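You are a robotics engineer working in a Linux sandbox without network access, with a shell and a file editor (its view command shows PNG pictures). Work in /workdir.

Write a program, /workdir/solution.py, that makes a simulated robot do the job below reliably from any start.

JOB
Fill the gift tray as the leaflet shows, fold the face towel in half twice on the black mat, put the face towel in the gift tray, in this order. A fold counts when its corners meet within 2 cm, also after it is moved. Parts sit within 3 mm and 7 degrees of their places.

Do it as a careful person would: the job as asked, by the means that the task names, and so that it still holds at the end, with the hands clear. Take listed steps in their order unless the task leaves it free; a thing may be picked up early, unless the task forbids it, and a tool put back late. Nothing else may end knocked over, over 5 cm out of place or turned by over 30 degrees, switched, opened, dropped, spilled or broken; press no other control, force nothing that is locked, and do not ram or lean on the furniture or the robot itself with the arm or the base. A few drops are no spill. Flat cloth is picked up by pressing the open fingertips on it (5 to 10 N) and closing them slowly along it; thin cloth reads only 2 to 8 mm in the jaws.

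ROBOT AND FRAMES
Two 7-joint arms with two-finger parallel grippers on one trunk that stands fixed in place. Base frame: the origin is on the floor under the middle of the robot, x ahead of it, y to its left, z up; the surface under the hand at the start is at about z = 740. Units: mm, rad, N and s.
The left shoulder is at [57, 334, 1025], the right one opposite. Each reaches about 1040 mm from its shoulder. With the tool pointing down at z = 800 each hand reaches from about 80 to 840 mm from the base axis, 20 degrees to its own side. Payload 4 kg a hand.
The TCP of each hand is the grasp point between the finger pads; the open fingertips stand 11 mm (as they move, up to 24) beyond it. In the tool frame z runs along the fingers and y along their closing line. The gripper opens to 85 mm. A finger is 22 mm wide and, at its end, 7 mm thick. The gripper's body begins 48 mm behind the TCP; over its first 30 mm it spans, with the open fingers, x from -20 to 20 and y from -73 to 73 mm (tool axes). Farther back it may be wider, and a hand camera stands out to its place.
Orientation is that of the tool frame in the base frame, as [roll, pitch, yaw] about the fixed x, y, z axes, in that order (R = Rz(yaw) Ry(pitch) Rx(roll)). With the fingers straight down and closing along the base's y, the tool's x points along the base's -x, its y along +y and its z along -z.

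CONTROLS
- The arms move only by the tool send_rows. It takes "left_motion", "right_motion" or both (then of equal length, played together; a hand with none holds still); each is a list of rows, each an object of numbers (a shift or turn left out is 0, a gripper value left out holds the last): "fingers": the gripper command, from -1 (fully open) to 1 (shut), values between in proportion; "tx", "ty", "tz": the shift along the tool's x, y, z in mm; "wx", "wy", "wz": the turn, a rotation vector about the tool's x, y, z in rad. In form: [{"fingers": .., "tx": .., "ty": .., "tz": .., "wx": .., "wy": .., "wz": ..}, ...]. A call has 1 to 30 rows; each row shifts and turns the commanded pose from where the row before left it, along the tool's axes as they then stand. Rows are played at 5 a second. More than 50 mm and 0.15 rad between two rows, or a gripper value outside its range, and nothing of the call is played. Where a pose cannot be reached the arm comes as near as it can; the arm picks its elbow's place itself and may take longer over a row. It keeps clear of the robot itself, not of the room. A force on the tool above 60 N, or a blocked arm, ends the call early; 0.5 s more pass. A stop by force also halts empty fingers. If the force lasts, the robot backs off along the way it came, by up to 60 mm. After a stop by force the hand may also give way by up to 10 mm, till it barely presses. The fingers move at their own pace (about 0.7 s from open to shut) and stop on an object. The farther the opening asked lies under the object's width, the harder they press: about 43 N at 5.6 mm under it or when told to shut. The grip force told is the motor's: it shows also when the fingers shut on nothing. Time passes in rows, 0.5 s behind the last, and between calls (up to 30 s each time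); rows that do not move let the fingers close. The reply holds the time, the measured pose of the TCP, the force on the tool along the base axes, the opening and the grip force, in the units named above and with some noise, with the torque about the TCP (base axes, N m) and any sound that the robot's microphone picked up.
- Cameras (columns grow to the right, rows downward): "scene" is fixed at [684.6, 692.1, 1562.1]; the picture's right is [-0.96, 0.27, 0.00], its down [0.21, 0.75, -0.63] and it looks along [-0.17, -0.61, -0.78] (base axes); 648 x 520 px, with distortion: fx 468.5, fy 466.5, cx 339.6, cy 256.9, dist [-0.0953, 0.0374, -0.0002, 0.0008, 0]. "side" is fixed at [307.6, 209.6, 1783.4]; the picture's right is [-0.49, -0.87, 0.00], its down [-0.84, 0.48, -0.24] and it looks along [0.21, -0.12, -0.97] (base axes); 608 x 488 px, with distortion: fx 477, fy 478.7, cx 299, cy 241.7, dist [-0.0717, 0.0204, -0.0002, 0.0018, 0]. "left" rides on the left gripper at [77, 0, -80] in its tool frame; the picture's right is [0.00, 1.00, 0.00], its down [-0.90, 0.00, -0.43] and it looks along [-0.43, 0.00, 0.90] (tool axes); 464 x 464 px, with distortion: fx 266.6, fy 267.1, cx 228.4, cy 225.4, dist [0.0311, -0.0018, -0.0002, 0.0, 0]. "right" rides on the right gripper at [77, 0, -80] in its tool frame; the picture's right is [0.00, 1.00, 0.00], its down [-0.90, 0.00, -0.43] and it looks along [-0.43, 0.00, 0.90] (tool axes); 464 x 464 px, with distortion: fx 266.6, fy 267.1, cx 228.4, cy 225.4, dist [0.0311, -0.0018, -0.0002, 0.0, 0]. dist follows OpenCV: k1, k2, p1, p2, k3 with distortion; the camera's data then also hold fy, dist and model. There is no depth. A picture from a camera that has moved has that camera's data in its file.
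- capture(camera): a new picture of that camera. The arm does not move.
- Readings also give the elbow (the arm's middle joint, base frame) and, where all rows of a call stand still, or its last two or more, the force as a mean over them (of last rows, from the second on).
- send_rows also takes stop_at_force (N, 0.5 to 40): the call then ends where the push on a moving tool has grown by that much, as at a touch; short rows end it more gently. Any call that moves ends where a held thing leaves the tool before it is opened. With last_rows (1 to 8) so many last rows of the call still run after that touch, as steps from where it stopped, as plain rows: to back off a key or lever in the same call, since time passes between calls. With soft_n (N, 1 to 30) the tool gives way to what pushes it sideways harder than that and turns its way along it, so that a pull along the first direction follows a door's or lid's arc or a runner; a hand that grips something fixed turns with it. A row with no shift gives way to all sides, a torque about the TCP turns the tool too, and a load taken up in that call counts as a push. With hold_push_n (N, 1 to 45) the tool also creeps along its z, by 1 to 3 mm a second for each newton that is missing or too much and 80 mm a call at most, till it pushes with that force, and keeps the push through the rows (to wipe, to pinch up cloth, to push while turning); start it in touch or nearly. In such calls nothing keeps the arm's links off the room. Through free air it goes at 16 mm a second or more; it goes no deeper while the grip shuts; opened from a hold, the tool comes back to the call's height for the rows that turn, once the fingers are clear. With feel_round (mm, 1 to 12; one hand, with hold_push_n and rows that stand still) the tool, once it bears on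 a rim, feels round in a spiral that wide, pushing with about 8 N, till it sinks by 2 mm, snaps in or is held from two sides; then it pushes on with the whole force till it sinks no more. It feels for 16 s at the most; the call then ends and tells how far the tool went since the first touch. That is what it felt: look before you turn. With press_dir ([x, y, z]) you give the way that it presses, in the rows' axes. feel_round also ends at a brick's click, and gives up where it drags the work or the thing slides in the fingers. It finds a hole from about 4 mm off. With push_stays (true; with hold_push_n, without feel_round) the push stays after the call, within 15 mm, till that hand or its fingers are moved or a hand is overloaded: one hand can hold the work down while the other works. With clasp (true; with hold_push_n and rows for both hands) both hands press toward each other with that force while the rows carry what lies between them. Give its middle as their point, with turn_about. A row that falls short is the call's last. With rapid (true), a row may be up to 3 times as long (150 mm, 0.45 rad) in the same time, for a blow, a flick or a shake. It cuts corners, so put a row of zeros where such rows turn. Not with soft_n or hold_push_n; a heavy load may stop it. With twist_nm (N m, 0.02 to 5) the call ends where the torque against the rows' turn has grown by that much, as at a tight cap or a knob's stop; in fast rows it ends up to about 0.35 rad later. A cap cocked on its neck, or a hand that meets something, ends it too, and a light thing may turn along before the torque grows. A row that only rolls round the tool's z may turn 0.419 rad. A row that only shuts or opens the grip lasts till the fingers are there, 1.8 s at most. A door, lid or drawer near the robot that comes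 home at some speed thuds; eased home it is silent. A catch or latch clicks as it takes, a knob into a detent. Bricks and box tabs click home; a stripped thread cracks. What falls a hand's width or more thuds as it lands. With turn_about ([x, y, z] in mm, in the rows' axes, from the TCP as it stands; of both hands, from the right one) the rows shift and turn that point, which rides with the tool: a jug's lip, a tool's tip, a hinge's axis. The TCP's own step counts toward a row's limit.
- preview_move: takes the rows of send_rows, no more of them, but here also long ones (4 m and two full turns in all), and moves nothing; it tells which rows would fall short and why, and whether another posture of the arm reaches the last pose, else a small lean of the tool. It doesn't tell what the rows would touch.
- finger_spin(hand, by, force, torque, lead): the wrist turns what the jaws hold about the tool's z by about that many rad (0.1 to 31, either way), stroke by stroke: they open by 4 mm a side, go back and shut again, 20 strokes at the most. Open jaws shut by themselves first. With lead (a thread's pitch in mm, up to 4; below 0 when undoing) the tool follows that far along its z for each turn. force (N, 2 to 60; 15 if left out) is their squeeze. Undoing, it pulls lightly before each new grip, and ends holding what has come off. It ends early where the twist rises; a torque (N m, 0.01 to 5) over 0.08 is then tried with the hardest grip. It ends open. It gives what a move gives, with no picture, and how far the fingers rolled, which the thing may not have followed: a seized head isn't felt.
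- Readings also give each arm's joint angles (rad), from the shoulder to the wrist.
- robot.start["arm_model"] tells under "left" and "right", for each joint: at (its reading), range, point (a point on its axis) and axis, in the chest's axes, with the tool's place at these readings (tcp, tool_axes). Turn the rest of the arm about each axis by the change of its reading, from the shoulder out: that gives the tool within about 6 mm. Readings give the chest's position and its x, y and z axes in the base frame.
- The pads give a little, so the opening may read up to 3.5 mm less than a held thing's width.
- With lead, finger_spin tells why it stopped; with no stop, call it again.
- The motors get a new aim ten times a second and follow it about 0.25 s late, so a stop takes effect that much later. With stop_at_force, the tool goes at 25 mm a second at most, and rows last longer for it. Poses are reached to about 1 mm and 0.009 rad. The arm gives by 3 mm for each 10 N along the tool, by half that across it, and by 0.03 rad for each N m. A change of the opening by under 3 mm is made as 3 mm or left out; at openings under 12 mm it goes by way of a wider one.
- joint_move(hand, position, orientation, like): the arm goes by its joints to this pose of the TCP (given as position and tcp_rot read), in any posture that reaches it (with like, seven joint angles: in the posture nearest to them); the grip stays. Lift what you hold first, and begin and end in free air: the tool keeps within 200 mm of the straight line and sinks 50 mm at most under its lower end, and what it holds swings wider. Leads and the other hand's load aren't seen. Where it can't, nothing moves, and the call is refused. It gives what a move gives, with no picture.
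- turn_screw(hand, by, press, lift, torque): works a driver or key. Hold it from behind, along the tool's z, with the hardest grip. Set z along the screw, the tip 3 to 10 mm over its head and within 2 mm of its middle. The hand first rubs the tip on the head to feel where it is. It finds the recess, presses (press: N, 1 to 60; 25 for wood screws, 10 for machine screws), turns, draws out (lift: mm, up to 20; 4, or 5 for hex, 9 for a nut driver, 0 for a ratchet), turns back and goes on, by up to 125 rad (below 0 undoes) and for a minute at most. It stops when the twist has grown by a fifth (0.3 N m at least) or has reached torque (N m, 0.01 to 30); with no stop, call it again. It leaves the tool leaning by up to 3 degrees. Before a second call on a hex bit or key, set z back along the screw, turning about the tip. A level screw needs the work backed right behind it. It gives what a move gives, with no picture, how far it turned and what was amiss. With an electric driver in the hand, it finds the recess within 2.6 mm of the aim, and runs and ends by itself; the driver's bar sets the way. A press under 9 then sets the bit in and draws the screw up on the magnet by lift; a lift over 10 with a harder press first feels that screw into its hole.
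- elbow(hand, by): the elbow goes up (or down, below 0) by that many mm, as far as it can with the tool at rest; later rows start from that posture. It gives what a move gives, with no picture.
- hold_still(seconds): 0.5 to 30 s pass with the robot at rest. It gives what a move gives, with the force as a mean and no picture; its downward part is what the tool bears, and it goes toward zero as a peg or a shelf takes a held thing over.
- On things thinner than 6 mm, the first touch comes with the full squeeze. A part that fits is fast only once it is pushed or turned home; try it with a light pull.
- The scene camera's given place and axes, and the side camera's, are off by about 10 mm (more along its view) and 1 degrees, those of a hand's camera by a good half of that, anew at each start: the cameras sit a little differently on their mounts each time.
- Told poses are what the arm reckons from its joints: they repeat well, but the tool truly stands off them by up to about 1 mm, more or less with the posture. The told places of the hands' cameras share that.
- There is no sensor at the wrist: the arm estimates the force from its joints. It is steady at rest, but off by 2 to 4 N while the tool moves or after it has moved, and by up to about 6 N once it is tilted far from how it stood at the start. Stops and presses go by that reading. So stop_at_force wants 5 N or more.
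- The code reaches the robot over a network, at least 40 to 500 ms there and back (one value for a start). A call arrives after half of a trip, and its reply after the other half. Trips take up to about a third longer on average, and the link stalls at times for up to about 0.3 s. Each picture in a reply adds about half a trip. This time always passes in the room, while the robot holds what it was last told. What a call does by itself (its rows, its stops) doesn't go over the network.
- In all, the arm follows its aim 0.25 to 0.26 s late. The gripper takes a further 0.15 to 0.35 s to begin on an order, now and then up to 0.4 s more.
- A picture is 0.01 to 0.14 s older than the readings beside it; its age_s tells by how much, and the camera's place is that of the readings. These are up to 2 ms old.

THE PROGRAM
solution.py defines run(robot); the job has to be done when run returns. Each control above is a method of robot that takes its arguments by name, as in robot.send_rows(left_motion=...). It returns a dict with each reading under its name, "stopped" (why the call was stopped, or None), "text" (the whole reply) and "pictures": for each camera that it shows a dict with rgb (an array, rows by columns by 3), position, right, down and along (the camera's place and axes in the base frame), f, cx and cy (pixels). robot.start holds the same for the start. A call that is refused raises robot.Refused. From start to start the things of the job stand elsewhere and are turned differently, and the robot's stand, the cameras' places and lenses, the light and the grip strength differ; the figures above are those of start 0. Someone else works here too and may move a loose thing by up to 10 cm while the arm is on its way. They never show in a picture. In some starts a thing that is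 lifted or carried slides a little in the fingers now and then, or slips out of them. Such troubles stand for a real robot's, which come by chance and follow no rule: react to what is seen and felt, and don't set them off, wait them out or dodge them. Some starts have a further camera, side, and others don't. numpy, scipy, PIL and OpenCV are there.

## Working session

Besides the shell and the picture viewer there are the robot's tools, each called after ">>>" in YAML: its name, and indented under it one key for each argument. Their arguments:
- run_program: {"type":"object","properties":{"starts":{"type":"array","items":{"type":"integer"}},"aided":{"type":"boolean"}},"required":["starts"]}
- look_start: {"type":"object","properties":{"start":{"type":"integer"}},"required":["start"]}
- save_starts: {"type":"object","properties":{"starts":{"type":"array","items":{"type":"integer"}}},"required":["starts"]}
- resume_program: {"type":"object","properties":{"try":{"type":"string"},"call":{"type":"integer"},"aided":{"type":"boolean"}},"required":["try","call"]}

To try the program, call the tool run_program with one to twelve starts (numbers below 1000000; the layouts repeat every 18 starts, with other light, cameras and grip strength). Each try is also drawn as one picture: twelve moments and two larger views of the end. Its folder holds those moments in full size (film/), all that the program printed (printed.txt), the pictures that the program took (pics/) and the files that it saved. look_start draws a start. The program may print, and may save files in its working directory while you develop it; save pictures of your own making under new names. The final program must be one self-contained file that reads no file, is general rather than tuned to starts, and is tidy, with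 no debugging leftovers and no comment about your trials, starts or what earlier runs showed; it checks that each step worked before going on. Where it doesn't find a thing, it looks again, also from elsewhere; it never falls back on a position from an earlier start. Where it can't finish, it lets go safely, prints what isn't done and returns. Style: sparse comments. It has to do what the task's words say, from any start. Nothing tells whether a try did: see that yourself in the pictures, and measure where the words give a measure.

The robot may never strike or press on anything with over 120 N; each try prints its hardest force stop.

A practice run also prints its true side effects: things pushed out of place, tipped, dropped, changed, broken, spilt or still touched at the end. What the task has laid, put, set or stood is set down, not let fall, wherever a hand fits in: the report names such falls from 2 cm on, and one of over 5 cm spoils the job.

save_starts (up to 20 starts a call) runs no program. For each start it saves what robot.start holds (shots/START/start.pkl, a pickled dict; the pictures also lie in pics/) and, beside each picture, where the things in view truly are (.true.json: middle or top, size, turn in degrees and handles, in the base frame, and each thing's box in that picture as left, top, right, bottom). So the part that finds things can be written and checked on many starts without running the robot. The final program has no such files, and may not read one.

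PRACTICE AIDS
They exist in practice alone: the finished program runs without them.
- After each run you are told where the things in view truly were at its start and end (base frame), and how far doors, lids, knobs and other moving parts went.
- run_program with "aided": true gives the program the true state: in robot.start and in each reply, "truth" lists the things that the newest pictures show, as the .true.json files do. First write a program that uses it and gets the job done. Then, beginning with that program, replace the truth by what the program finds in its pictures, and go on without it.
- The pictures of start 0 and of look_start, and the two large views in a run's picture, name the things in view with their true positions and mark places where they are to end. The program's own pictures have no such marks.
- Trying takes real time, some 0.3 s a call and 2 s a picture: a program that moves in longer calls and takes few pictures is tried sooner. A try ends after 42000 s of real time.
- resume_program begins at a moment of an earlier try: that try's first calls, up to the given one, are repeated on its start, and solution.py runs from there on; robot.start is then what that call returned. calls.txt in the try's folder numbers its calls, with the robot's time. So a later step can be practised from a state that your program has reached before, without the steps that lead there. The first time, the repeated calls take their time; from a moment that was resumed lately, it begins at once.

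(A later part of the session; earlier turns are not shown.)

```bash
cd /workdir && grep -h -i "would" runs/002_start4/printed.txt | cut -c1-1500; grep -i preview runs/002_start4/calls.txt | cut -c1-200; awk '$1>1530' runs/037_start45/log.txt | grep -v "pinch\|corner left\|corner right" | cut -c1-260 | head -90
```

```text
{'stopped': None, 'text': 'left hand would fall short: row 1 (row 1: joint 4 at its end (1 is at the shoulder); short by 279.0 mm and 0.0 rad; no clear posture reaches the last pose from here)', 'left hand would fall short': 'row 1 (row 1: joint 4 at its end (1 is at the shoulder); short by 279.0 mm and 0.0 rad; no clear posture reaches the last pose from here)', 'truth': [{'name': 'gift tray', 'centre': [593.0, -261.0, 755.0], 'size': [192.0, 306.0, 30.0], 'yaw': 86.0, 'tilt': 0, 'foot_top_z': [740.0, 770.0]}, {'name': 'face cream jar', 'centre': [729.0, 394.0, 762.0], 'size': [43.0, 43.0, 44.0], 'yaw': -72.0, 'tilt': 0, 'foot_top_z': [740.0, 784.0]}, {'name': 'serum bottle', 'centre': [526.0, 377.0, 784.0], 'size': [28.0, 28.0, 88.0], 'yaw': -140.0, 'tilt': 0, 'foot_top_z': [740.0, 828.0]}, {'name': 'wrapped soap', 'centre': [459.0, 387.0, 765.0], 'size': [20.0, 50.0, 50.0], 'yaw': -97.0, 'tilt': 0, 'foot_top_z': [740.0, 790.0]}, {'name': 'lip balm', 'centre': [574.0, 370.0, 773.0], 'size': [18.0, 18.0, 67.0], 'yaw': 128.0, 'tilt': 0, 'foot_top_z': [740.0, 807.0]}, {'name': 'roll-on perfume', 'centre': [619.0, 383.0, 780.0], 'size': [22.0, 22.0, 80.0], 'yaw': -17.0, 'tilt': 0, 'foot_top_z': [740.0, 820.0]}, {'name': 'face towel', 'centre': [605.0, 156.0, 762.0], 'corners': [[510.0, 217.0, 756.0], [591.0, 57.0, 761.0], [653.0, 77.0, 761.0], [725.0, 237.0, 745.0]], 'top_z': 802.0, 'own_corners': [[529.0, 155.0, 745.0], [593.0, 57.0, 747.0], [725.0, 237.0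, 745.0], [512.0, 150.
13 13.2 s preview_move
1545.4 STOP stopped in row 12 (left hand): the held thing left the tool; the commanded pose is now the measured one
1545.4 PRINT face towel: it slipped out of the fingers
1557.8 overview 20515.84 [[398, -377], [585, -370], [581, -248], [394, -254]] [<584,-370 @135 f0.4>, <393,-266 @-38 f2.8>, <576,-246 @-127 f4.5>] TRUE [[565,-368,760],[568,-362,767],[575,-371,748],[566,-367,754]] open 0.26 top 779.0 sides [10,22,12,6]
1563.1 overview 23545.6 [[407, -391], [589, -368], [572, -232], [390, -255]] [<579,-370 @139 f1.6>, <393,-260 @-37 f2.1>, <408,-393 @53 f4.0>, <573,-234 @-130 f4.2>] TRUE [[565,-368,760],[568,-362,767],[575,-371,748],[566,-367,754]] open 0.26 top 779.0 sides [
1563.1    flat? [<408,-393 @53 f4.0>, <579,-370 @139 f1.6>, <573,-234 @-130 f4.2>, <393,-260 @-37 f2.1>] [ -77.72 -213.81  -67.68 -215.92] 0.27 [  61.61 -343.4 ]
1580.2 STOP stopped in row 13 (right hand): the held thing left the tool; the commanded pose is now the measured one
1580.2 PRINT face towel: it slipped out of the fingers
1594.4 overview 20075.52 [[401, -378], [585, -370], [580, -247], [396, -255]] [<585,-371 @137 f1.5>, <399,-258 @-46 f2.3>, <575,-248 @-126 f4.2>] TRUE [[567,-370,760],[568,-365,766],[573,-373,748],[567,-370,754]] open 0.26 top 777.0 sides [8,20,9,6]
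1598.3 overview 23530.24 [[400, -386], [582, -374], [573, -237], [391, -249]] [<396,-252 @-43 f2.3>, <578,-373 @139 f2.8>, <398,-379 @39 f2.8>, <569,-239 @-130 f6.0>] TRUE [[567,-370,760],[568,-365,766],[573,-373,748],[567,-370,754]] open 0.26 top 777.0 sides 
1598.3    flat? [<398,-379 @39 f2.8>, <578,-373 @139 f2.8>, <569,-239 @-130 f6.0>, <396,-252 @-43 f2.3>] [ -70.09 -216.21  -76.68 -222.78] 0.27 [  58.85 -340.08]
1646.4 overview 22206.72 [[214, 74], [385, 26], [426, 174], [255, 222]] [<228,68 @43 f1.2>, <362,32 @95 f3.8>, <250,193 @-58 f5.9>, <404,180 @-130 f13.1>, <420,151 @-163 f16.0>] TRUE [[383,48,756],[381,51,762],[363,32,745],[376,43,751]] open 0.24 top 779.0 sid
1692.2 overview 25479.68 [[353, -3], [493, 104], [376, 257], [236, 150]] [<457,83 @172 f2.1>, <422,202 @-137 f3.1>, <337,230 @-78 f4.0>, <258,123 @5 f4.8>, <331,24 @58 f5.6>] TRUE [[359,38,745],[334,22,752],[400,71,750],[395,65,745]] open 0.27 top 787.0 sides 
1715.3 tail [403.76 103.25] 142.08 <408,105 @139 f9.6> TRUE [[352,386,831],[331,409,866],[425,141,750],[373,149,745]] open 0.3 top 944.0 sides [47,307,53,253]
1764.1 tail [390.21 101.21] 144.62 <393,101 @139 f3.1> TRUE [[433,150,750],[393,102,745],[239,343,819],[330,361,882]] open 0.35 top 958.0 sides [63,295,112,269]
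1808.6 tail [416.68  94.53] 129.58 <415,91 @87 f1.7> TRUE [[273,375,850],[302,352,938],[335,126,746],[415,91,748]] open 0.4 top 949.0 sides [95,298,87,334]
1845.4 tail [462.68  84.66] 105.06 <464,81 @114 f2.5> TRUE [[325,226,745],[462,82,750],[252,293,768],[328,367,941]] open 0.39 top 953.0 sides [199,298,203,241]
1869.0 diagonal 380.3 [-1.2 -1.1 -0.9] [-3.2  1.6  0.2] TRUE [[381,16,797],[377,-125,1002],[325,144,819],[405,286,987]] open 0.32 top 1002.0 sides [249,329,234,331]
1882.6 overview 53736.96 [[348, -113], [564, -116], [569, 282], [353, 285]] [<361,144 @-7 f1.3>, <346,27 @7 f2.0>, <566,282 @-122 f11.4>] TRUE [[346,29,745],[527,-126,769],[361,144,745],[565,286,743]] open 0.59 top 771.0 sides [240,318,249,338]
1882.6    side <361,144 @-7 f1.3> <541,-131 @90 f0.0> 1.49 0.68
1882.6    side <566,282 @-122 f11.4> <346,27 @7 f2.0> 13.11 0.25
1894.2 overview 54594.56 [[350, -135], [567, -135], [567, 279], [350, 279]] [<360,143 @-7 f1.1>, <346,27 @7 f2.2>, <546,-139 @100 f2.8>, <567,-107 @167 f8.7>, <566,278 @-128 f10.2>] TRUE [[347,29,745],[541,-134,754],[361,143,745],[565,286,743]] open 0.6 top 77
1894.2    side <360,143 @-7 f1.1> <546,-139 @100 f2.8> 12.52 0.58
1917.4 tail [481.43 109.45] 122.26 <483,111 @115 f3.7> TRUE [[310,210,745],[480,104,753],[298,361,763],[313,375,942]] open 0.29 top 966.0 sides [200,315,180,257]
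1946.8 diagonal 380.9 [-0.6 -1.3 -1.2] [-2.   1.1  1. ] TRUE [[379,22,808],[398,-135,996],[389,162,822],[397,298,989]] open 0.2 top 1013.0 sides [246,344,216,331]
1961.4 overview 52414.72 [[358, -100], [559, -113], [586, 289], [385, 302]] [<366,18 @8 f1.4>, <372,153 @-9 f1.4>] TRUE [[366,19,745],[548,-134,762],[371,153,745],[580,291,751]] open 0.57 top 767.0 sides [238,338,251,346]
1961.4    side <372,153 @-9 f1.4> <541,-130 @90 f0.0> 0.28 0.89
1983.9 edge 311.0 [-0.4 -0.9 -0.4] [-2.2  2.   1.4] TRUE [[507,-142,804],[533,-149,1035],[525,203,1024],[529,211,799]] open 0.1 top 1040.0 sides [233,352,225,354]
2001.1 overview 88867.84 [[292, -156], [551, -152], [545, 209], [286, 205]] [<542,208 @-133 f2.0>, <533,-152 @132 f2.4>, <286,202 @-42 f3.0>, <310,-150 @66 f10.6>] TRUE [[529,-150,747],[309,-147,763],[287,197,745],[538,207,745]] open 0.96 top 770.0 sides [221,
2001.1    flat? [<310,-150 @66 f10.6>, <533,-152 @132 f2.4>, <542,208 @-133 f2.0>, <286,202 @-42 f3.0>] [-27.5   10.85   5.23   2.84] 1.02 [-8.88 -2.42]
2001.1    side <542,208 @-133 f2.0> <533,-152 @132 f2.4> 10.85 1.0
2028.9 edge 312.3 [-0.4  0.2  0.4] [-2.8  1.   0.2] TRUE [[529,-144,1028],[498,-138,831],[525,201,800],[527,204,1024]] open 0.16 top 1040.0 sides [200,341,224,348]
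2047.8 overview 88006.4 [[280, -150], [543, -149], [541, 212], [278, 210]] [<535,211 @-133 f1.7>, <278,204 @-42 f1.8>, <280,-150 @45 f2.0>, <512,-133 @125 f4.4>] TRUE [[280,-146,748],[507,-138,754],[530,208,753],[278,204,751]] open 0.95 top 767.0 sides [227,34
2047.8    side <535,211 @-133 f1.7> <512,-133 @125 f4.4> 4.54 0.82
2047.8    side <278,204 @-42 f1.8> <280,-150 @45 f2.0> 3.65 0.99
2087.3 edge 312.4 [-0.2 -1.2 -1.5] [-1.  1.  0.] TRUE [[525,-146,1026],[588,-102,853],[540,209,803],[525,204,1026]] open 0.14 top 1041.0 sides [189,319,224,350]
2106.6 overview 88167.68 [[286, -151], [549, -148], [546, 212], [283, 210]] [<537,211 @-130 f2.1>, <284,-150 @42 f2.8>, <281,208 @-43 f4.4>, <512,-136 @116 f9.9>] TRUE [[286,-146,745],[507,-138,755],[533,208,753],[283,204,745]] open 0.95 top 769.0 sides [221,3
2106.6    side <281,208 @-43 f4.4> <284,-150 @42 f2.8> 8.02 1.0
2143.7 edge 312.5 [-1.4 -0.4 -1. ] [-0.7  1.1 -0.8] TRUE [[525,-143,1026],[565,-112,842],[533,205,802],[525,200,1026]] open 0.16 top 1040.0 sides [191,321,224,343]
2160.9 overview 87997.44 [[289, -150], [552, -145], [545, 211], [282, 206]] [<537,211 @-130 f2.3>, <282,205 @-43 f3.1>, <288,-151 @46 f4.2>, <510,-137 @108 f12.4>] TRUE [[289,-144,745],[508,-139,755],[532,208,753],[283,203,745]] open 0.95 top 767.0 sides [219,
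2160.9    side <282,205 @-43 f3.1> <288,-151 @46 f4.2> 6.09 1.0
2195.7 edge 311.5 [-0.9 -1.6 -1.6] [-1.1  2.9  0.4] TRUE [[524,-143,1026],[563,-112,842],[527,205,804],[525,200,1027]] open 0.16 top 1041.0 sides [191,321,223,343]
2217.6 overview 88092.16 [[288, -151], [550, -151], [550, 209], [288, 209]] [<541,208 @-132 f2.3>, <290,208 @-50 f2.3>, <289,-147 @41 f5.6>, <509,-139 @106 f14.4>] TRUE [[288,-145,745],[507,-142,755],[535,205,753],[289,203,745]] open 0.96 top 766.0 sides [219,
2217.6    side <290,208 @-50 f2.3> <289,-147 @41 f5.6> 5.03 1.0
2244.5 edge 312.1 [-2.  -1.2 -0.4] [-1.8  0.  -2.5] TRUE [[525,-142,1027],[560,-112,842],[530,204,803],[525,200,1027]] open 0.17 top 1041.0 sides [191,320,224,342]
2255.5 PRINT face towel: it does not come to lie flat
2263.0 tray [ 447.5  -302.34  769.99    3.07    0.     -0.  ] 0.78 err [ 0.5  0.7 -0. ] -0.2
2270.8 tray [ 447.06 -302.84  769.99    3.07    0.     -0.  ] 0.92 err [ 0.1  0.2 -0. ] -0.2
2270.8    sits 0.84 0.27 err [ 0.7  0.2 -0.5] tilt 0
2270.8    sits 0.98 0.0 err [0.9 0.4 0.1] tilt 0
2270.8    sits 0.8 0.39 err [ 1.2  0.2 -0.1] tilt 0 dyaw -0.2
2270.8    sits 0.8 0.28 err [ 0.4 -0.5 -0.3] tilt 0
2270.8    sits 0.71 0.0 err [-0.1 -0.8 -1.1] tilt 0
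2270.8 PRINT Done.
```

```bash
cd /workdir && cat dev/t_at.py; python dev/t_at.py 037_start45:2001.1,2047.8,2106.6,2160.9,2217.6,2195.7
```

```text
# t_at.py RUN:t,t,t ... : crops round the towel with true corners
exec(open('/workdir/dev/lab.py').read())
size=int(os.environ.get('SZ',380)); cols=int(os.environ.get('COLS',4)); span=float(os.environ.get('SPAN',260))
ims=[]
for arg in sys.argv[1:]:
    run,_,sel=arg.partition(':'); S=shots(run)
    for t in sel.split(','):
        side=t[-1] if t[-1] in 'lrs' else 'lrs'; t=float(t.rstrip('lrs'))
        s=min((s for s in S if s['side'][0] in side),key=lambda s:abs(s['t']-t)); v=View(pic(s['file']),np.array(s['mount']),s['width'])
        tw=s['truth']['face towel']; C=np.array(tw['own_corners'],float); c=(C.mean(0)+tw['centre'])/2
        uv=v.project(c); n=min(span*v.lens[0,0]/((c-v.eye)@v.axes[2]),460); k=size/n; sg=1 if s['side']=='scene' else -1
        uv=np.clip(uv,n/2,np.array(v.val.shape[::-1])-n/2)
        M=np.array([[sg*k,0,size/2-sg*k*uv[0]],[0,sg*k,size/2-sg*k*uv[1]]])
        im=cv2.warpAffine(cv2.imread(s['file']),M,(size,size),flags=cv2.INTER_CUBIC)
        for i,p in enumerate(v.project(C)):
            p=np.round(M@np.r_[p,1]).astype(int); cv2.circle(im,tuple(p),2,(0,0,255),-1); cv2.putText(im,'ABCD'[i],tuple(p+[3,-3]),0,0.4,(255,0,0),1,cv2.LINE_AA)
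        ims.append(tag(im,f"{run.split('start')[-1]} {s['t']:.0f}{s['side'][0]}"))
sheet(ims,cols); print(len(ims))
6
```

View /workdir/view/a.png

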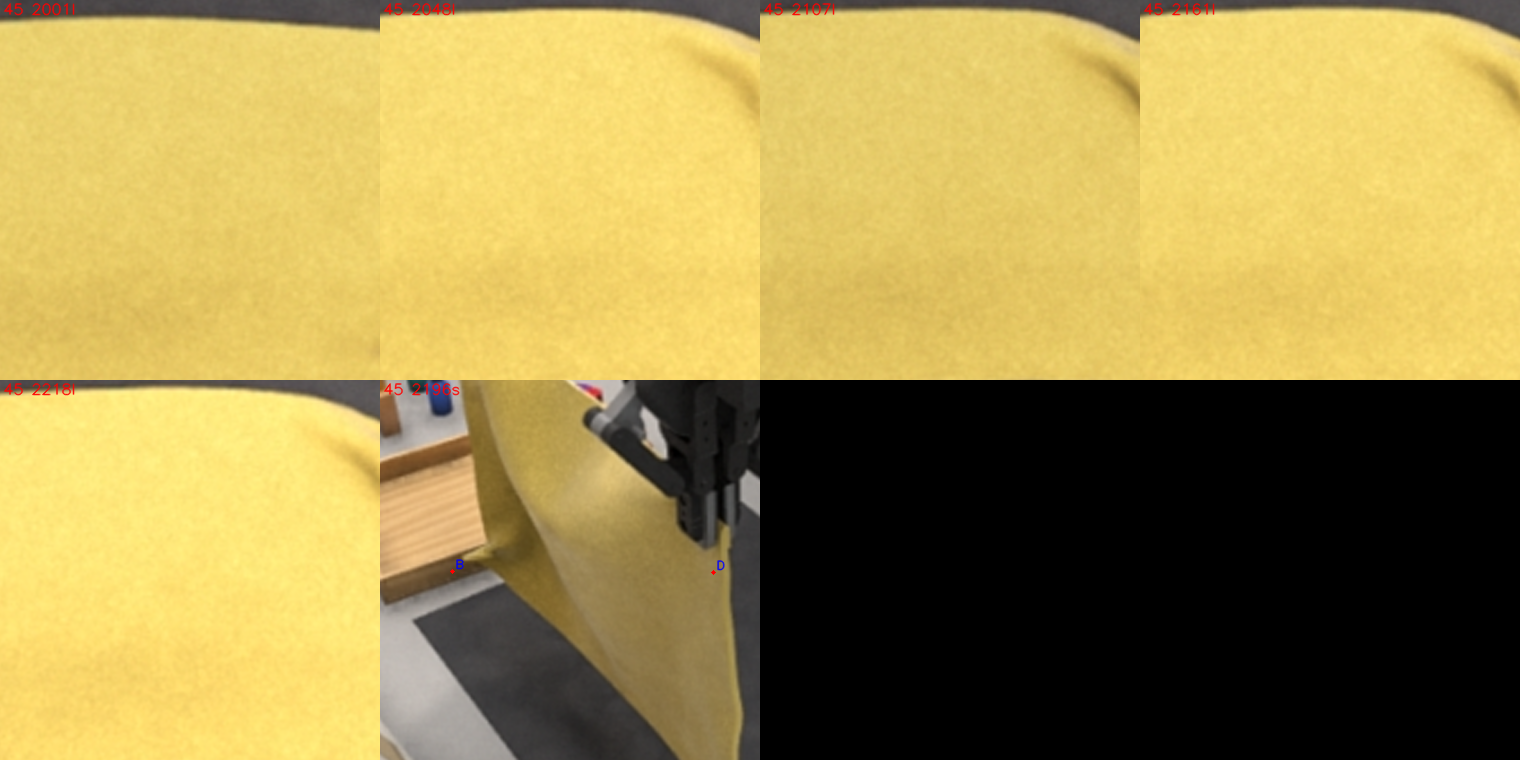

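```bash
cd /workdir && SPAN=460 SZ=500 COLS=3 python dev/t_at.py 037_start45:1961.4,1983.9,2001.1,2028.9,2106.6,2143.7; awk '$1>1917 && $1<2030' runs/037_start45/log.txt | grep "pinch\|corner " | cut -c1-200
```

```text
6
1921.0 corner right <483,111 @115 f3.7> <481,101 @125 f11.5> nearest B off [ 1. -3.] z 753.0
1939.8    pinch right [464.5 126.1 768.9] [0. 0.] 770.6 w 8.8 16.2 gap 120.99
1965.6 corner left <372,153 @-9 f1.4> <371,154 @-9 f0.8> nearest C off [-0.  1.] z 745.0
1977.9    pinch left [393.7 145.7 768.6] [ 0. -0.] 769.8 w 4.8 11.4 gap 173.71
2004.5 corner left <542,208 @-133 f2.0> <539,210 @-131 f1.0> nearest D off [1. 3.] z 745.0
2012.4    pinch left [527.2 189.1 768.8] [-0.  0.] 769.6 w 4.0 32.5 gap 64.37
2015.4 corner right <533,-152 @132 f2.4> <532,-150 @130 f1.4> nearest A off [-0. -3.] z 747.0
2023.1    pinch right [ 520.2 -128.9  768.6] [0. 0.] 769.5 w 4.4 35.7 gap 57.41
```

View /workdir/view/a.png

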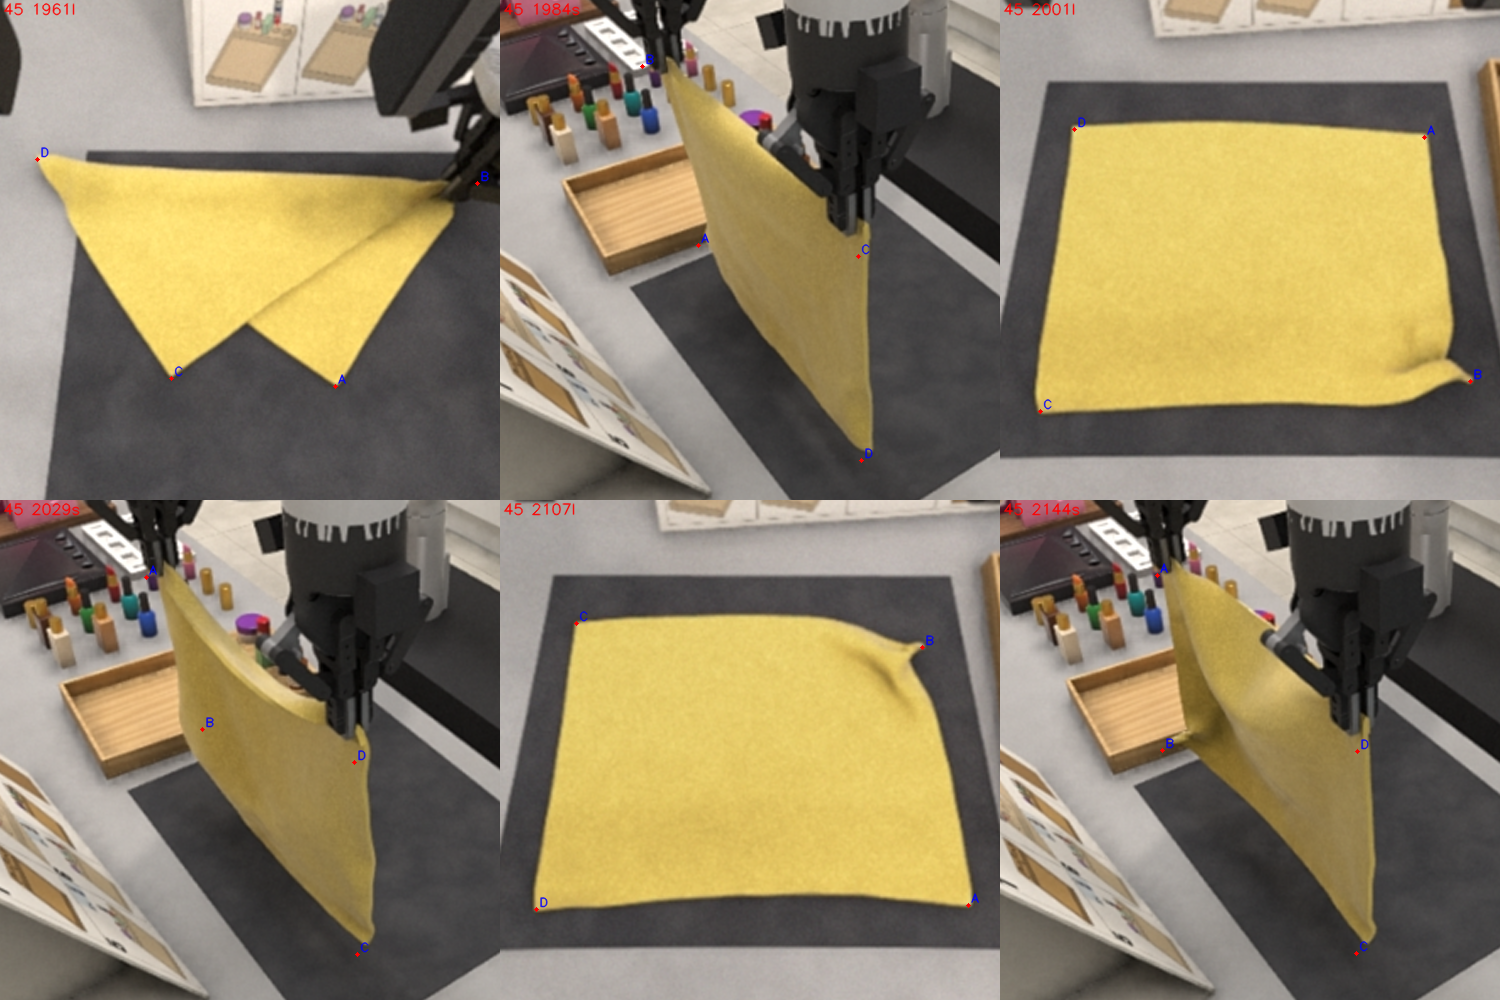

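```bash
cd /workdir && cat dev/cyc.py | head -40; python dev/cyc.py 037 | cut -c1-260
```

```text
import re,glob,sys,json,numpy as np
run=sys.argv[1]; M=[];T=[];S=[]
tri=lambda l:np.array([list(map(int,m.split())) for m in re.findall(r'\((-?\d+ -?\d+ -?\d+)\)',l)])
f2=lambda a:' '.join('%3d,%3d'%tuple(p[:2]) for p in a)
def dims(l):
    m=re.search(r'\] ([\d.nan]+) \[(.*?)\]',l); return '%.0f/%s'%(float(m[1]),'/'.join('%.0f'%float(x) for x in m[2].split()))
for f in sorted(glob.glob(f'/workdir/runs/{run}_*/log.txt')):
    s=f.split('start')[-1].split('/')[0]; row='';laid=False
    for l in open(f):
        if ' STRIP ' in l:
            if row: print(row)
            a=tri(l); S.append(a); row=f"{s} {l.split()[0]:>6} {dims(l)} {f2(a)}"; laid=False
        elif '   laid' in l: laid=True
        elif 'pinch right' in l: w=re.search(r' w (\S+)',l)[1]
        elif '   lifted' in l: row+=f" | {'/'.join(str(int(x)) for x in eval(l[l.index('{'):]).values())} w{w}>{l.split()[2]}"
        elif 'hanging' in l: row+=f">{l.split()[2]}"
        elif ' PACKET ' in l:
            a=tri(l); (T if laid else M).append(a); row+=f" | {dims(l)} {f2(a)} ={l.split()[-1]}"
        elif 'out of bay' in l: row+=f" bay{float(l.split()[4]):.0f}"
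        elif 'corners do not meet' in l or 'hangs over' in l: row+=' REJ'
        elif 'face towel: it slipped' in l and row and 'bay' not in row and 'REJ' not in row: row+=' SLIP'
        elif 'POCKETS' in l: row+=' P'+l.split()[-1]
    if row: print(row)
for n,a in (('strip',S),('mat',M),('tray',T)):
    a=np.array(a); print(n,len(a),'median',np.median(a,0)[:,:2].tolist(),'sd',a.std(0)[:,:2].round(1).tolist())
36 1148.2 360/123/126   3, -8  -4,-11 | 180/128/130   4, -8  -5, -9  -1, -5 =10 | 36/61/11 w13.3>12.2>11.2 | 175/133/130   9, -9   4, -6   5, -4 =13 bay-9 P5
36 1639.8 360/119/123   0, -5   3,-11 | 183/131/132   1, -4  -1, -8  -6,  5 =14 | 50/73/7 w15.3>13.9>12.9 | 173/134/130   2, -6   0, -5   2,  4 =10 bay-18
36 2124.4 361/123/125   4, -9  -1,-14 | 185/129/131   6, -8  -2, -9  -3,  2 =13 SLIP
37  711.6 367/124/129   3,-12  -4,-16 | 184/127/128   3,-10   1,-11   5, -1 =11 | 50/73/7 w14.8>12.9>12.5 | 163/127/129   0, -3  -4, -5  -1, -6 =6 REJ
37 1207.1 362/124/124   4, -2   6, -4 | 184/130/130  -1, -3   5, -9  -2,  6 =17 | 50/73/7 w14.4>13.7>12.5 | 167/132/132   3, -3   9, -7   5,  9 =16 REJ
37 1937.3 363/125/126   4,  2   2,-13 | 182/131/132   4,  1   2, -5  -4,  2 =9 | 50/73/7 w14.8>13.3>12.5 | 165/132/133   7,  0   5, -2   5,  0 =7 REJ
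38  613.5 357/126/127   4, -2  -6, -5 | 181/128/128   3, -1   3, -6  -1,  9 =16 | 36/73/11 w12.7>11.9>11.9 | 178/126/132   7, -6   5, -7   8,  2 =9 bay-17 P5
38 1139.0 360/124/124   4, -7  -3, -9 | 181/130/128   3, -8   2,-11   1,  2 =13 | 50/61/7 w11.9>10.8>10.0 | 177/129/131  -3, -4  -5, -8  -8,  8 =15 bay-19
38 1729.8 358/127/128   6, -5  -8, -7 | 181/125/126   4, -4  -1, -9   1,  6 =15 | 36/61/7 w11.6>10.5>8.9 | 180/130/132   4, -8  -1,-12   4,  4 =17 bay-19
40  618.1 359/123/136  -1,  2  19, -4 REJ
40  814.4 365/125/125   5, -7   3,-13 | 176/131/134   3, -7   4, -2   1,  0 =8 | 36/61/7 w14.4>13.7>13.1 | 172/135/136   3, -7   7, -8  -1, -9 =11 bay-17 P5
40 1197.7 366/126/125   9,-10   1,-15 SLIP
40 1220.6 361/126/124   9,-10  -2,-16 | 180/129/133   8, -8   0, -7   0, -3 =11 SLIP
40 1683.3 363/123/126   7, -9  -2,-18 | 179/130/133   4, -8   0, -7   3, -5 =9 | 50/73/11 w15.7>14.0>12.8 | 174/134/131   5, -6   5,-15   7,-15 =17 bay-17
42  563.9 362/126/128   8, -2  -3,-10 | 182/128/130   6, -3   0, -6  -1,  4 =10 | 36/73/7 w12.9>12.5>10.9 | 177/132/134  14, -6  10, -4  21, -1 =21 bay-13 P5
42 1070.6 364/125/125   4, -8   3,-13 | 182/131/133   4, -6   6, -8   1,  4 =13 | 50/61/11 w10.9>10.1>9.4 | 185/133/129   5,128  -3,130   7,115 =130 bay-17
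42 1581.8 363/125/126  12, -5  -2,-11 | 180/131/131   7, -5   6, -6   2,  3 =10 | 36/61/11 w13.7>12.1>10.9 | 177/133/136   7, -8   9, -6  14, -3 =15 bay-16
42 2075.0 362/126/128   3, -4  -4, -9 | 184/127/129   1, -4   0,-11   1,  1 =12 | 50/73/7 w12.5>11.7>10.5 | 175/130/128   3, -4  -2, -2  12,  0 =14 bay-17
45  529.3 358/126/125  -1,  4   2, -2 | 176/130/128  -4,  4   5, -1  -1, 14 =17 | 50/73/7 w14.7>14.3>11.2 | 172/134/135 -15, -1  -3,-12   3, -2 =18 bay-15 P5
45 1428.6 363/127/126   9, -6   3, -9 | 177/130/132   5, -5   4, -7   1, -3 =8 | 36/73/11 w13.6>12.8>11.2 | 168/133/130   4, 10   3, 11  10,  7 =12 REJ
46 1256.8 359/125/125   9, -4  -2, -9 | 181/129/128   3, -2   0, -8  -4,  6 =15 | 36/73/11 w13.9>12.7>12.0 | 178/132/128   7, -4   3,-15   4, -3 =16 bay-19 P5
46 1674.5 362/125/129   4, -7  -3,-14 | 184/127/131   2, -7  -2,-10  -2, -4 =10 | 50/61/7 w10.3>10.1>9.1 | 177/134/130   7,-10   4, -5   4, -3 =13 bay-21
46 2195.4 359/124/122   1, -4   3, -4 | 179/134/128  -2, -2  -6, -3 -12, 12 =17 | 36/61/7 w13.7>12.7>11.5 | 179/133/132  -2,  1  -5, -1  -9, 17 =19 bay-19
48  677.6 359/125/126   2, -6  -8, -8 | 183/125/125  -1, -5  -1,-11   2,  2 =13 | 36/61/7 w11.7>10.4>8.3 | 184/131/125   2, -9   4,-16   8,  1 =17 bay-20 P5
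48 1211.2 362/125/126   6,-13  -6,-17 | 183/128/131   5,-12  -1,-12   3, -9 =13 | 50/73/11 w13.5>12.7>9.6 | 176/134/132 -25, -7 -29, -6 -25, -7 =30 bay-16
48 1598.9 362/127/125  13, -9  -3,-17 | 181/127/132  10, -9   0, -9   2, -3 =13 SLIP SLIP
49  571.8 360/124/128   3, -6  -7,-11 | 182/130/129   2, -5 -10,-10  -7, -1 =14 | 50/73/11 w14.8>13.3>12.2 | 174/133/135   1,  9 -10,  7   5,  8 =15 bay-19 P5
49 1003.1 362/124/127   5, -7  -7,-14 | 182/125/128   4, -8  -4, -9   1,  1 =11 | 36/73/7 w13.7>12.2>11.5 | 177/133/125   6, -5  -4, -3   6, -4 =10 bay-18
49 1399.6 361/125/126   8, -9  -2,-13 | 179/127/131   7, -9  -6, -9  -4, -4 =13 | 50/61/11 w13.3>11.9>11.2 | 175/134/128   5, -8  -5, -4  -2, -2 =11 bay-21
49 1758.6 359/123/125   9, -4  -4,-15 | 181/130/130   5, -4  -9, -3  -8,  2 =14 | 36/61/11 w14.0>13.0>11.5 | 174/134/128   6, -8  -5, -6  -4, -5 =11 bay-20
49 2176.5 357/125/123   1,  0   7, -8 | 180/133/129  -2,  0  -5, -3 -13, 10 =16 | 50/73/7 w14.4>13.7>13.0
50  785.5 355/126/131  -1,  3  17, -3 | 183/134/133  -5,  6  10, -7 -12, 14 =30 | 36/73/7 w13.0>13.0>11.9 | 185/136/135  -2,  5  20, -9  -2,  8 =28 bay-9 P5
50 1480.8 361/124/128   8, -8  -8,-18 | 177/128/132   5, -8  -2,  0   6, -3 =11 | 50/61/11 w13.0>11.5>11.2 | 176/134/130   1, -5  -7,  8  11,  2 =19 bay-19
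50 1964.3 362/125/125   8,-10  -1,-16 | 184/130/133   5,-10   2,-13   0, -6 =13 | 36/61/11 w10.8>10.1>8.6 | 185/133/128   7,-20   5,-19   3,-16 =21 bay-20
52  582.5 357/127/128  -7, -6 -12,-11 | 181/128/125  -8, -6  -9, -8  -2,  7 =17 | 36/61/11 w14.8>12.0>11.2 | 174/131/129  -5, -6  -4,  0   3, 17 =25 bay-23 P5
52  947.7 362/124/129   5,-12 -10,-19 | 175/130/133   4,-12   2, -5  11, -9 =14 | 50/73/7 w15.5>14.8>12.5 | 168/128/134 -20,  0 -23,  3 -15,  3 =23 REJ
52 1270.8 362/126/123  11,-10  -2,-17 | 178/127/131   8,-10  -4, -4  -3, -1 =14 | 50/73/7 w18.1>16.8>13.2 | 166/133/135   6, -6  -9, -6 -10, -6 =15 REJ
52 1806.4 363/126/124  13,-10  -4,-12 | 181/128/130  10,-11   1,-12   2, -4 =15 | 50/73/7 w15.5>13.6>12.7 | 172/129/133   8,  5  -1,  3   2,  5 =10 bay-21
strip 38 median [[4.5, -6.5], [-2.0, -11.5]] sd [[4.2, 4.2], [6.2, 4.6]]
mat 36 median [[4.0, -6.0], [0.0, -8.0], [-0.5, 1.5]] sd [[3.9, 4.1], [4.4, 3.2], [4.9, 5.8]]
tray 32 median [[4.0, -5.5], [-1.0, -5.5], [4.0, 0.0]] sd [[8.1, 23.7], [9.1, 24.4], [8.7, 21.3]]
```

```bash
cd /workdir && sed -n '/^@dataclass/,$p' src/c_things.py | head -175
```

```text
@dataclass(frozen=True)
class Part:
    """A gift. Its frame has the origin in the middle of its foot and z along its height."""
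    name: str
    profile: tuple      # (height, radius) from foot to top
    tint: tuple         # hue from, hue to, least saturation
    coloured: tuple     # heights between which it has that tint
    faint: float        # how much of the tint shows below them
    hold_from: float    # height of the fingertips on it
    pocket_y: float
    pocket: tuple       # diameter, or length and width
    box: tuple = None   # length and width, if it is not round

    @property
    def height(self):
        return self.profile[-1][0]

    @property
    def radius(self):
        return max(r for _, r in self.profile)

    def gap(self, q, points):
        """Distance of points from its surface."""
        local = to_local(q, points)
        if self.box:
            side = box_gap(np.zeros(6), self.box, local[..., :2])
        else:
            side = norm(local[..., :2]) - self.radius
        ends = np.abs(local[..., 2] - self.height / 2) - self.height / 2
        return np.hypot(np.maximum(side, 0), np.maximum(ends, 0)) + np.minimum(np.maximum(side, ends), 0)

    def section(self, z):
        if self.box:
            return rectangle(self.box, step=7, inset=2)
        return circle(2 * np.interp(z, *np.transpose(self.profile)), count=20)

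    def hull(self, q):
        return to_base(q, np.vstack([flat(self.section(z)[0], z) for z, _ in self.profile]))

    def middle(self, q):
        return to_base(q, (0, 0, self.height / 2))

    def resting(self, q, xy, floor):
        """q moved so that the part's middle is over xy and it touches the floor."""
        return q + np.r_[xy - self.middle(q)[:2], floor - self.hull(q)[:, 2].min(), 0, 0, 0]

    def stances(self, tilts):
        """Poses at the origin for each way in which it can be turned with one of these tilts."""
        for tilt in tilts:
            if self.box:
                period = {0: PI, PI / 2: PI / 2}.get(tilt, 2 * PI)
                yaws = np.arange(0, period, PI / 8) if tilt <= PI / 2 else []
            else:
                yaws = np.arange(0, 2 * PI, PI / 8) if 0 < tilt < PI else [0.0]
            for yaw in yaws:
                yield pose((0, 0), 0, yaw, tilt * across(heading(yaw)))

    def skin(self):
        """Points of its surface, their normals, and how much of its tint they have."""
        points, normals = [], []
        for z in np.arange(3, self.height, 5.5):
            xy, normal = self.section(z)
            points.append(flat(xy, z))
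            normals.append(flat(normal))
        for (z, up), share in product(((0, -1), (self.height, 1)), (0.25, 0.5, 0.7, 0.88)):
            xy = self.section(z)[0] * share
            points.append(flat(xy, z))
            normals.append(flat(xy * 0, up))
        points = np.vstack(points)
        tinted = np.where(points[:, 2] < self.coloured[0], self.faint, points[:, 2] <= self.coloured[1])
        return points, np.vstack(normals), tinted

    def silhouette(self, view, q):
        """Points, tangents and outward directions of its contour in a view."""
        eye = to_local(q, view.eye)
        up = np.array([0.0, 0.0, 1.0])
        pieces, rings = [], []
        for z, radius in self.profile:
            xy, normal = rectangle(self.box, step=4, inset=0.5) if self.box else circle(2 * radius, count=36)
            rings.append(flat(xy, z))
            pieces.append((rings[-1], flat(across(normal)), flat(normal)))
        for (z0, r0), (z1, r1) in zip(self.profile, self.profile[1:]):
            share = np.linspace(0.1, 0.9, int((z1 - z0) / 3) + 1)[:, None]
            if self.box:
                feet = [np.multiply(self.box, signs) / 2 for signs in product((1, -1), repeat=2)]
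            else:
                graze = np.arccos(min(r0 / max(norm(eye[:2]), 1e-3), 1))
                feet = [r0 * heading(angle_of(eye) + side * graze) for side in (1, -1)]
            for foot in feet:
                low, high = np.r_[foot, z0], np.r_[foot * r1 / r0, z1]
                line = low + share * (high - low)
                pieces.append((line, line * 0 + unit(high - low), line * 0 + flat(unit(foot))))
        points, tangents, outward = (np.vstack(column) for column in zip(*pieces))
        outward = outward + 0.3 * up * np.sign(points[:, 2:] - self.height / 2)
        outward = unit(np.cross(tangents, points - eye)) * np.sign(
            np.sum(np.cross(tangents, points - eye) * outward, 1))[:, None]
        filled = np.zeros(4 * np.array(view.val.shape), np.uint8)
        for pair in zip(rings, rings[1:]):
            corners = np.round(4 * view.project(to_base(q, np.vstack(pair)))).astype(np.int32)
            cv2.fillConvexPoly(filled, cv2.convexHull(corners), 1)
        free = sample(filled, 4 * view.project(to_base(q, points + 0.7 * outward))) == 0
        return points[free], tangents[free], outward[free]


PARTS = (
    Part("face cream jar", ((0, 21), (32, 21), (33, 21.5), (43, 21.4)), (255, 320, 0.15), (32, 44), 0,
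         25, 66.7, (42.8,)),
    Part("lip balm", ((0, 8.9), (66.3, 8.9)), (335, 373, 0.25), (48, 67), 0.3, 33, 22.4, (18.7,)),
    Part("wrapped soap", ((0, 25), (50, 25)), (85, 155, 0.12), (0, 50), 0, 27, -8.45, (51.1, 21.6), box=(50, 20)),
    Part("roll-on perfume", ((0, 11), (56, 11), (57, 10.6), (79.5, 10.6)), (214, 250, 0.22), (44, 56), 0.2,
         38, -39.8, (22.8,)),
    Part("serum bottle", ((0, 14), (49, 14), (57, 9), (70, 8.7), (71, 5.5), (86, 5)), (8, 44, 0.45), (42, 70), 0.1,
         28, -74.65, (28.8,)),
)


def match_scores(views, part, q, shifts):
    """How well the part's colour fits at q moved by each of the shifts; NaN where no view shows it."""
    points, normals, coloured = part.skin()
    turn = turn_of(q)
    total, weights = np.zeros(len(shifts)), np.zeros(len(shifts))
    for view in views:
        placed = to_base(q, points)
        facing = np.maximum(np.sum(normals @ turn.T * unit(view.eye - placed), 1) - 0.1, 0)
        shown = facing > 0
        if not view.sees(placed[shown]).any():
            continue
        rim, _, outward = part.silhouette(view, q)
        around = to_base(q, rim + 4.5 * outward)[::2]
        uv = view.project(np.vstack([placed[shown], around]) + flat(shifts)[:, None])
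        tint, clear = sample(view.tint(*part.tint), uv), sample(view.clear, uv)
        count, inner = shown.sum(), facing[shown] * coloured[shown]
        bare = facing[shown] * (coloured[shown] == 0)
        mean = [np.sum(tint[:, span] * clear[:, span] * w, 1) / (np.sum(clear[:, span] * w, 1) + least)
                for span, w, least in ((np.s_[:count], inner, 1), (np.s_[:count], bare, 10), (np.s_[count:], 1, 1))]
        weight = band(clear[:, :count].mean(1), 0.7, 9, 0.4) * inner.sum() ** 2 / norm(view.eye - q[:3])
        total += weight * (mean[0] - 0.4 * mean[1] - 1.2 * mean[2])
        weights += weight
    return np.where(weights > 0, total / np.maximum(weights, 1e-9), np.nan)


def best_shift(views, part, q, reach, step):
    steps = np.arange(-reach, reach + 0.1, step)
    shifts = np.array(list(product(steps, steps)))
    scores = np.nan_to_num(match_scores(views, part, q, shifts), nan=-1)
    return scores.max(), q + np.r_[shifts[scores.argmax()], 0, 0, 0, 0]


def blob_places(views, part):
    """Rough places of the patches of a part's colour that are about its size."""
    places = []
    for view in views:
        mask = ((view.tint(*part.tint) > 0.4) & (view.clear > 0)).astype(np.uint8)
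        _, _, stats, centres = cv2.connectedComponentsWithStats(
            cv2.morphologyEx(mask, cv2.MORPH_CLOSE, np.ones((3, 3))))
        for area, centre in zip(stats[1:, cv2.CC_STAT_AREA], centres[1:]):
            place = view.on_plane(centre, TABLE_Z + np.mean(part.coloured))[0]
            size = area * ((place - view.eye) @ view.axes[2] / view.lens[0, 0]) ** 2
            if area > 3 and 0.015 < size / (2 * part.radius * part.height) < 2.2:
                places.append((size, place[:2]))
    kept = []
    for _, xy in sorted(places, key=lambda item: -item[0]):
        if all(norm(xy - other) > 12 for other in kept):
            kept.append(xy)
    return kept


def is_upright(q):
    return norm(q[4:]) < 0.2


def fit_part(views, part, q, spread=None, rims_only=False):
    """The pose refined by the part's edges, and the share of them that is seen."""
    def outline(view, at):
        points, tangents, outward = part.silhouette(view, at)
```

```bash
cd /workdir && cat dev/lab.py; grep -h "lip balm" runs/03*/log.txt runs/02[6-9]*/log.txt | grep -c measure;  grep "examine lip balm" runs/03*/log.txt runs/02[6-9]*/log.txt | cut -c1-190; grep "measure.*lip balm.*tilt 1[78]" runs/0*/log.txt | cut -c1-100
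```

```text
import glob,json,os,pickle,sys,time
from itertools import combinations
for _f in sorted(glob.glob('/workdir/src/*.py')): exec(open(_f).read())
exec(open('/workdir/dev/debug.py').read()); _D['offline']=True; print=_print
np.set_printoptions(precision=2,suppress=True,linewidth=200)
def pic(f):
    p=json.load(open(f[:-4]+'.json')); p['rgb']=cv2.imread(f)[...,::-1].copy(); return p
def views(run,side,mount,sel=None,**k):
    fs=[f for f in sorted(glob.glob(f'{run}/pics/*_{side}.png')) if not os.path.basename(f).startswith('000')]
    return [View(pic(f),mount,**k) for f in (fs if sel is None else [fs[i] for i in sel])]
def bgr(v): return (np.clip(v.rgb[...,::-1],0,1)*255).astype(np.uint8)
def sheet(ims,cols,name='a'):
    h=max(i.shape[0] for i in ims); w=max(i.shape[1] for i in ims)
    ims=[cv2.copyMakeBorder(i if i.ndim==3 else cv2.cvtColor(i,8),0,h-i.shape[0],0,w-i.shape[1],0) for i in ims]
    while len(ims)%cols: ims.append(np.zeros_like(ims[0]))
    cv2.imwrite(f'/workdir/view/{name}.png',np.vstack([np.hstack(ims[i:i+cols]) for i in range(0,len(ims),cols)]))
def true_tray(T):
    t=T['gift tray']; c=np.array(t['centre']); y=np.deg2rad(t['yaw'])+PI/2
    if heading(y)@(c[:2]-T['gift tray_top']['top'][:2])<0: y+=PI
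    return pose(c[:2],c[2]+15,y)
def shots(run):
    S=[json.loads(l) for l in open(glob.glob(f'/workdir/runs/{run}')[0]+'/shots.jsonl')]
    d=glob.glob(f'/workdir/runs/{run}')[0]
    fs=[f for f in sorted(glob.glob(d+'/pics/*.png'),key=lambda f:int(os.path.basename(f).split('_')[0])) if not os.path.basename(f).startswith('000')]
    fs=fs[-len(S):]
    for s,f in zip(S,fs): s['file']=f; s['hand']=np.array(s['hand'])
    return S
_G={}
def gain_of(s):
    d=os.path.dirname(s['file']); k=(d,s['side'])
    if k not in _G:
        fs=sorted((f for f in glob.glob(f"{d}/*_{s['side']}.png") if not os.path.basename(f).startswith('000')),key=lambda f:int(os.path.basename(f).split('_')[0]))
        _G[k]=white_balance(View(pic(fs[0]),np.zeros(6),85.0)) if s['side']!='scene' else 1.0
    return _G[k]
def view_of(s,mount=None): return View(pic(s['file']),np.array(s['mount']) if mount is None else mount,s['width'],gain_of(s))
def rot(im): return cv2.rotate(im,cv2.ROTATE_180)
def tag(im,t): cv2.putText(im,t,(3,14),0,0.5,(0,0,255),1,cv2.LINE_AA); return im
def draw_outline(v,o,truth=None,size=464):
    k=size/464; im=cv2.resize(rot(bgr(v)),(size,size),interpolation=cv2.INTER_AREA)
    P=lambda xy,z=CLOTH_Z: np.round((463-v.project(flat(xy,z)))*k).astype(int)
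    if o is not None:
      for p,s in zip(P(o.points[::2]),o.seen[::2]): cv2.circle(im,tuple(p),0,(0,160,0) if s else (255,0,255),-1)
      for c in o.corners():
        if c.flaw<9:
            p=P(c.place); cv2.line(im,tuple(p),tuple(P(c.place+c.inward*21)),(255,0,0),1); cv2.putText(im,f'{c.flaw:.1f}',tuple(p+[4,-4]),0,0.42,(255,255,0),1,cv2.LINE_AA)
    if truth and 'face towel' in truth:
        for i,c in enumerate(truth['face towel']['own_corners']):
            p=P(np.array(c[:2]),c[2]); cv2.circle(im,tuple(p),3,(0,0,255),1); cv2.putText(im,'ABCD'[i],tuple(p+[-12,12]),0,0.4,(0,0,255),1,cv2.LINE_AA)
    return im
77
runs/030_start27/log.txt: 161.5 examine lip balm [ 365.65 -141.15] 0.75 [ 364.95 -103.77  752.84   -0.     -0.02    1.55] err [-0.6 -0.9  2.4] tilt 90
runs/030_start27/log.txt: 216.2 examine lip balm [426.41 -76.7 ] 0.77 [420.08 -64.68 752.61   0.39  -0.68   1.41] err [-0.5 -0.5  1.7] tilt 90
runs/037_start36/log.txt: 294.3 examine lip balm [448.52 227.41] 0.83 [449.47 227.4  743.31   0.    -0.01  -0.  ] err [-0.2 -0.5  1.5] tilt 0
runs/037_start36/log.txt: 376.8 examine lip balm [535.35 -51.37] 0.65 [534.42 -52.28 747.23   0.    -0.01  -0.01] err [-0.4 -1.  -0.6] tilt 1
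runs/037_start46/log.txt: 171.7 examine lip balm [ 536.01 -197.75] 0.65 [ 566.26 -209.36  755.93    4.32    1.45   -0.61] err [ 0.7  0.6 -0.3] tilt 90
runs/037_start46/log.txt: 232.2 measure right lip balm 0.98 0.74 0.98 [432.64  -4.14 742.     2.36  
```

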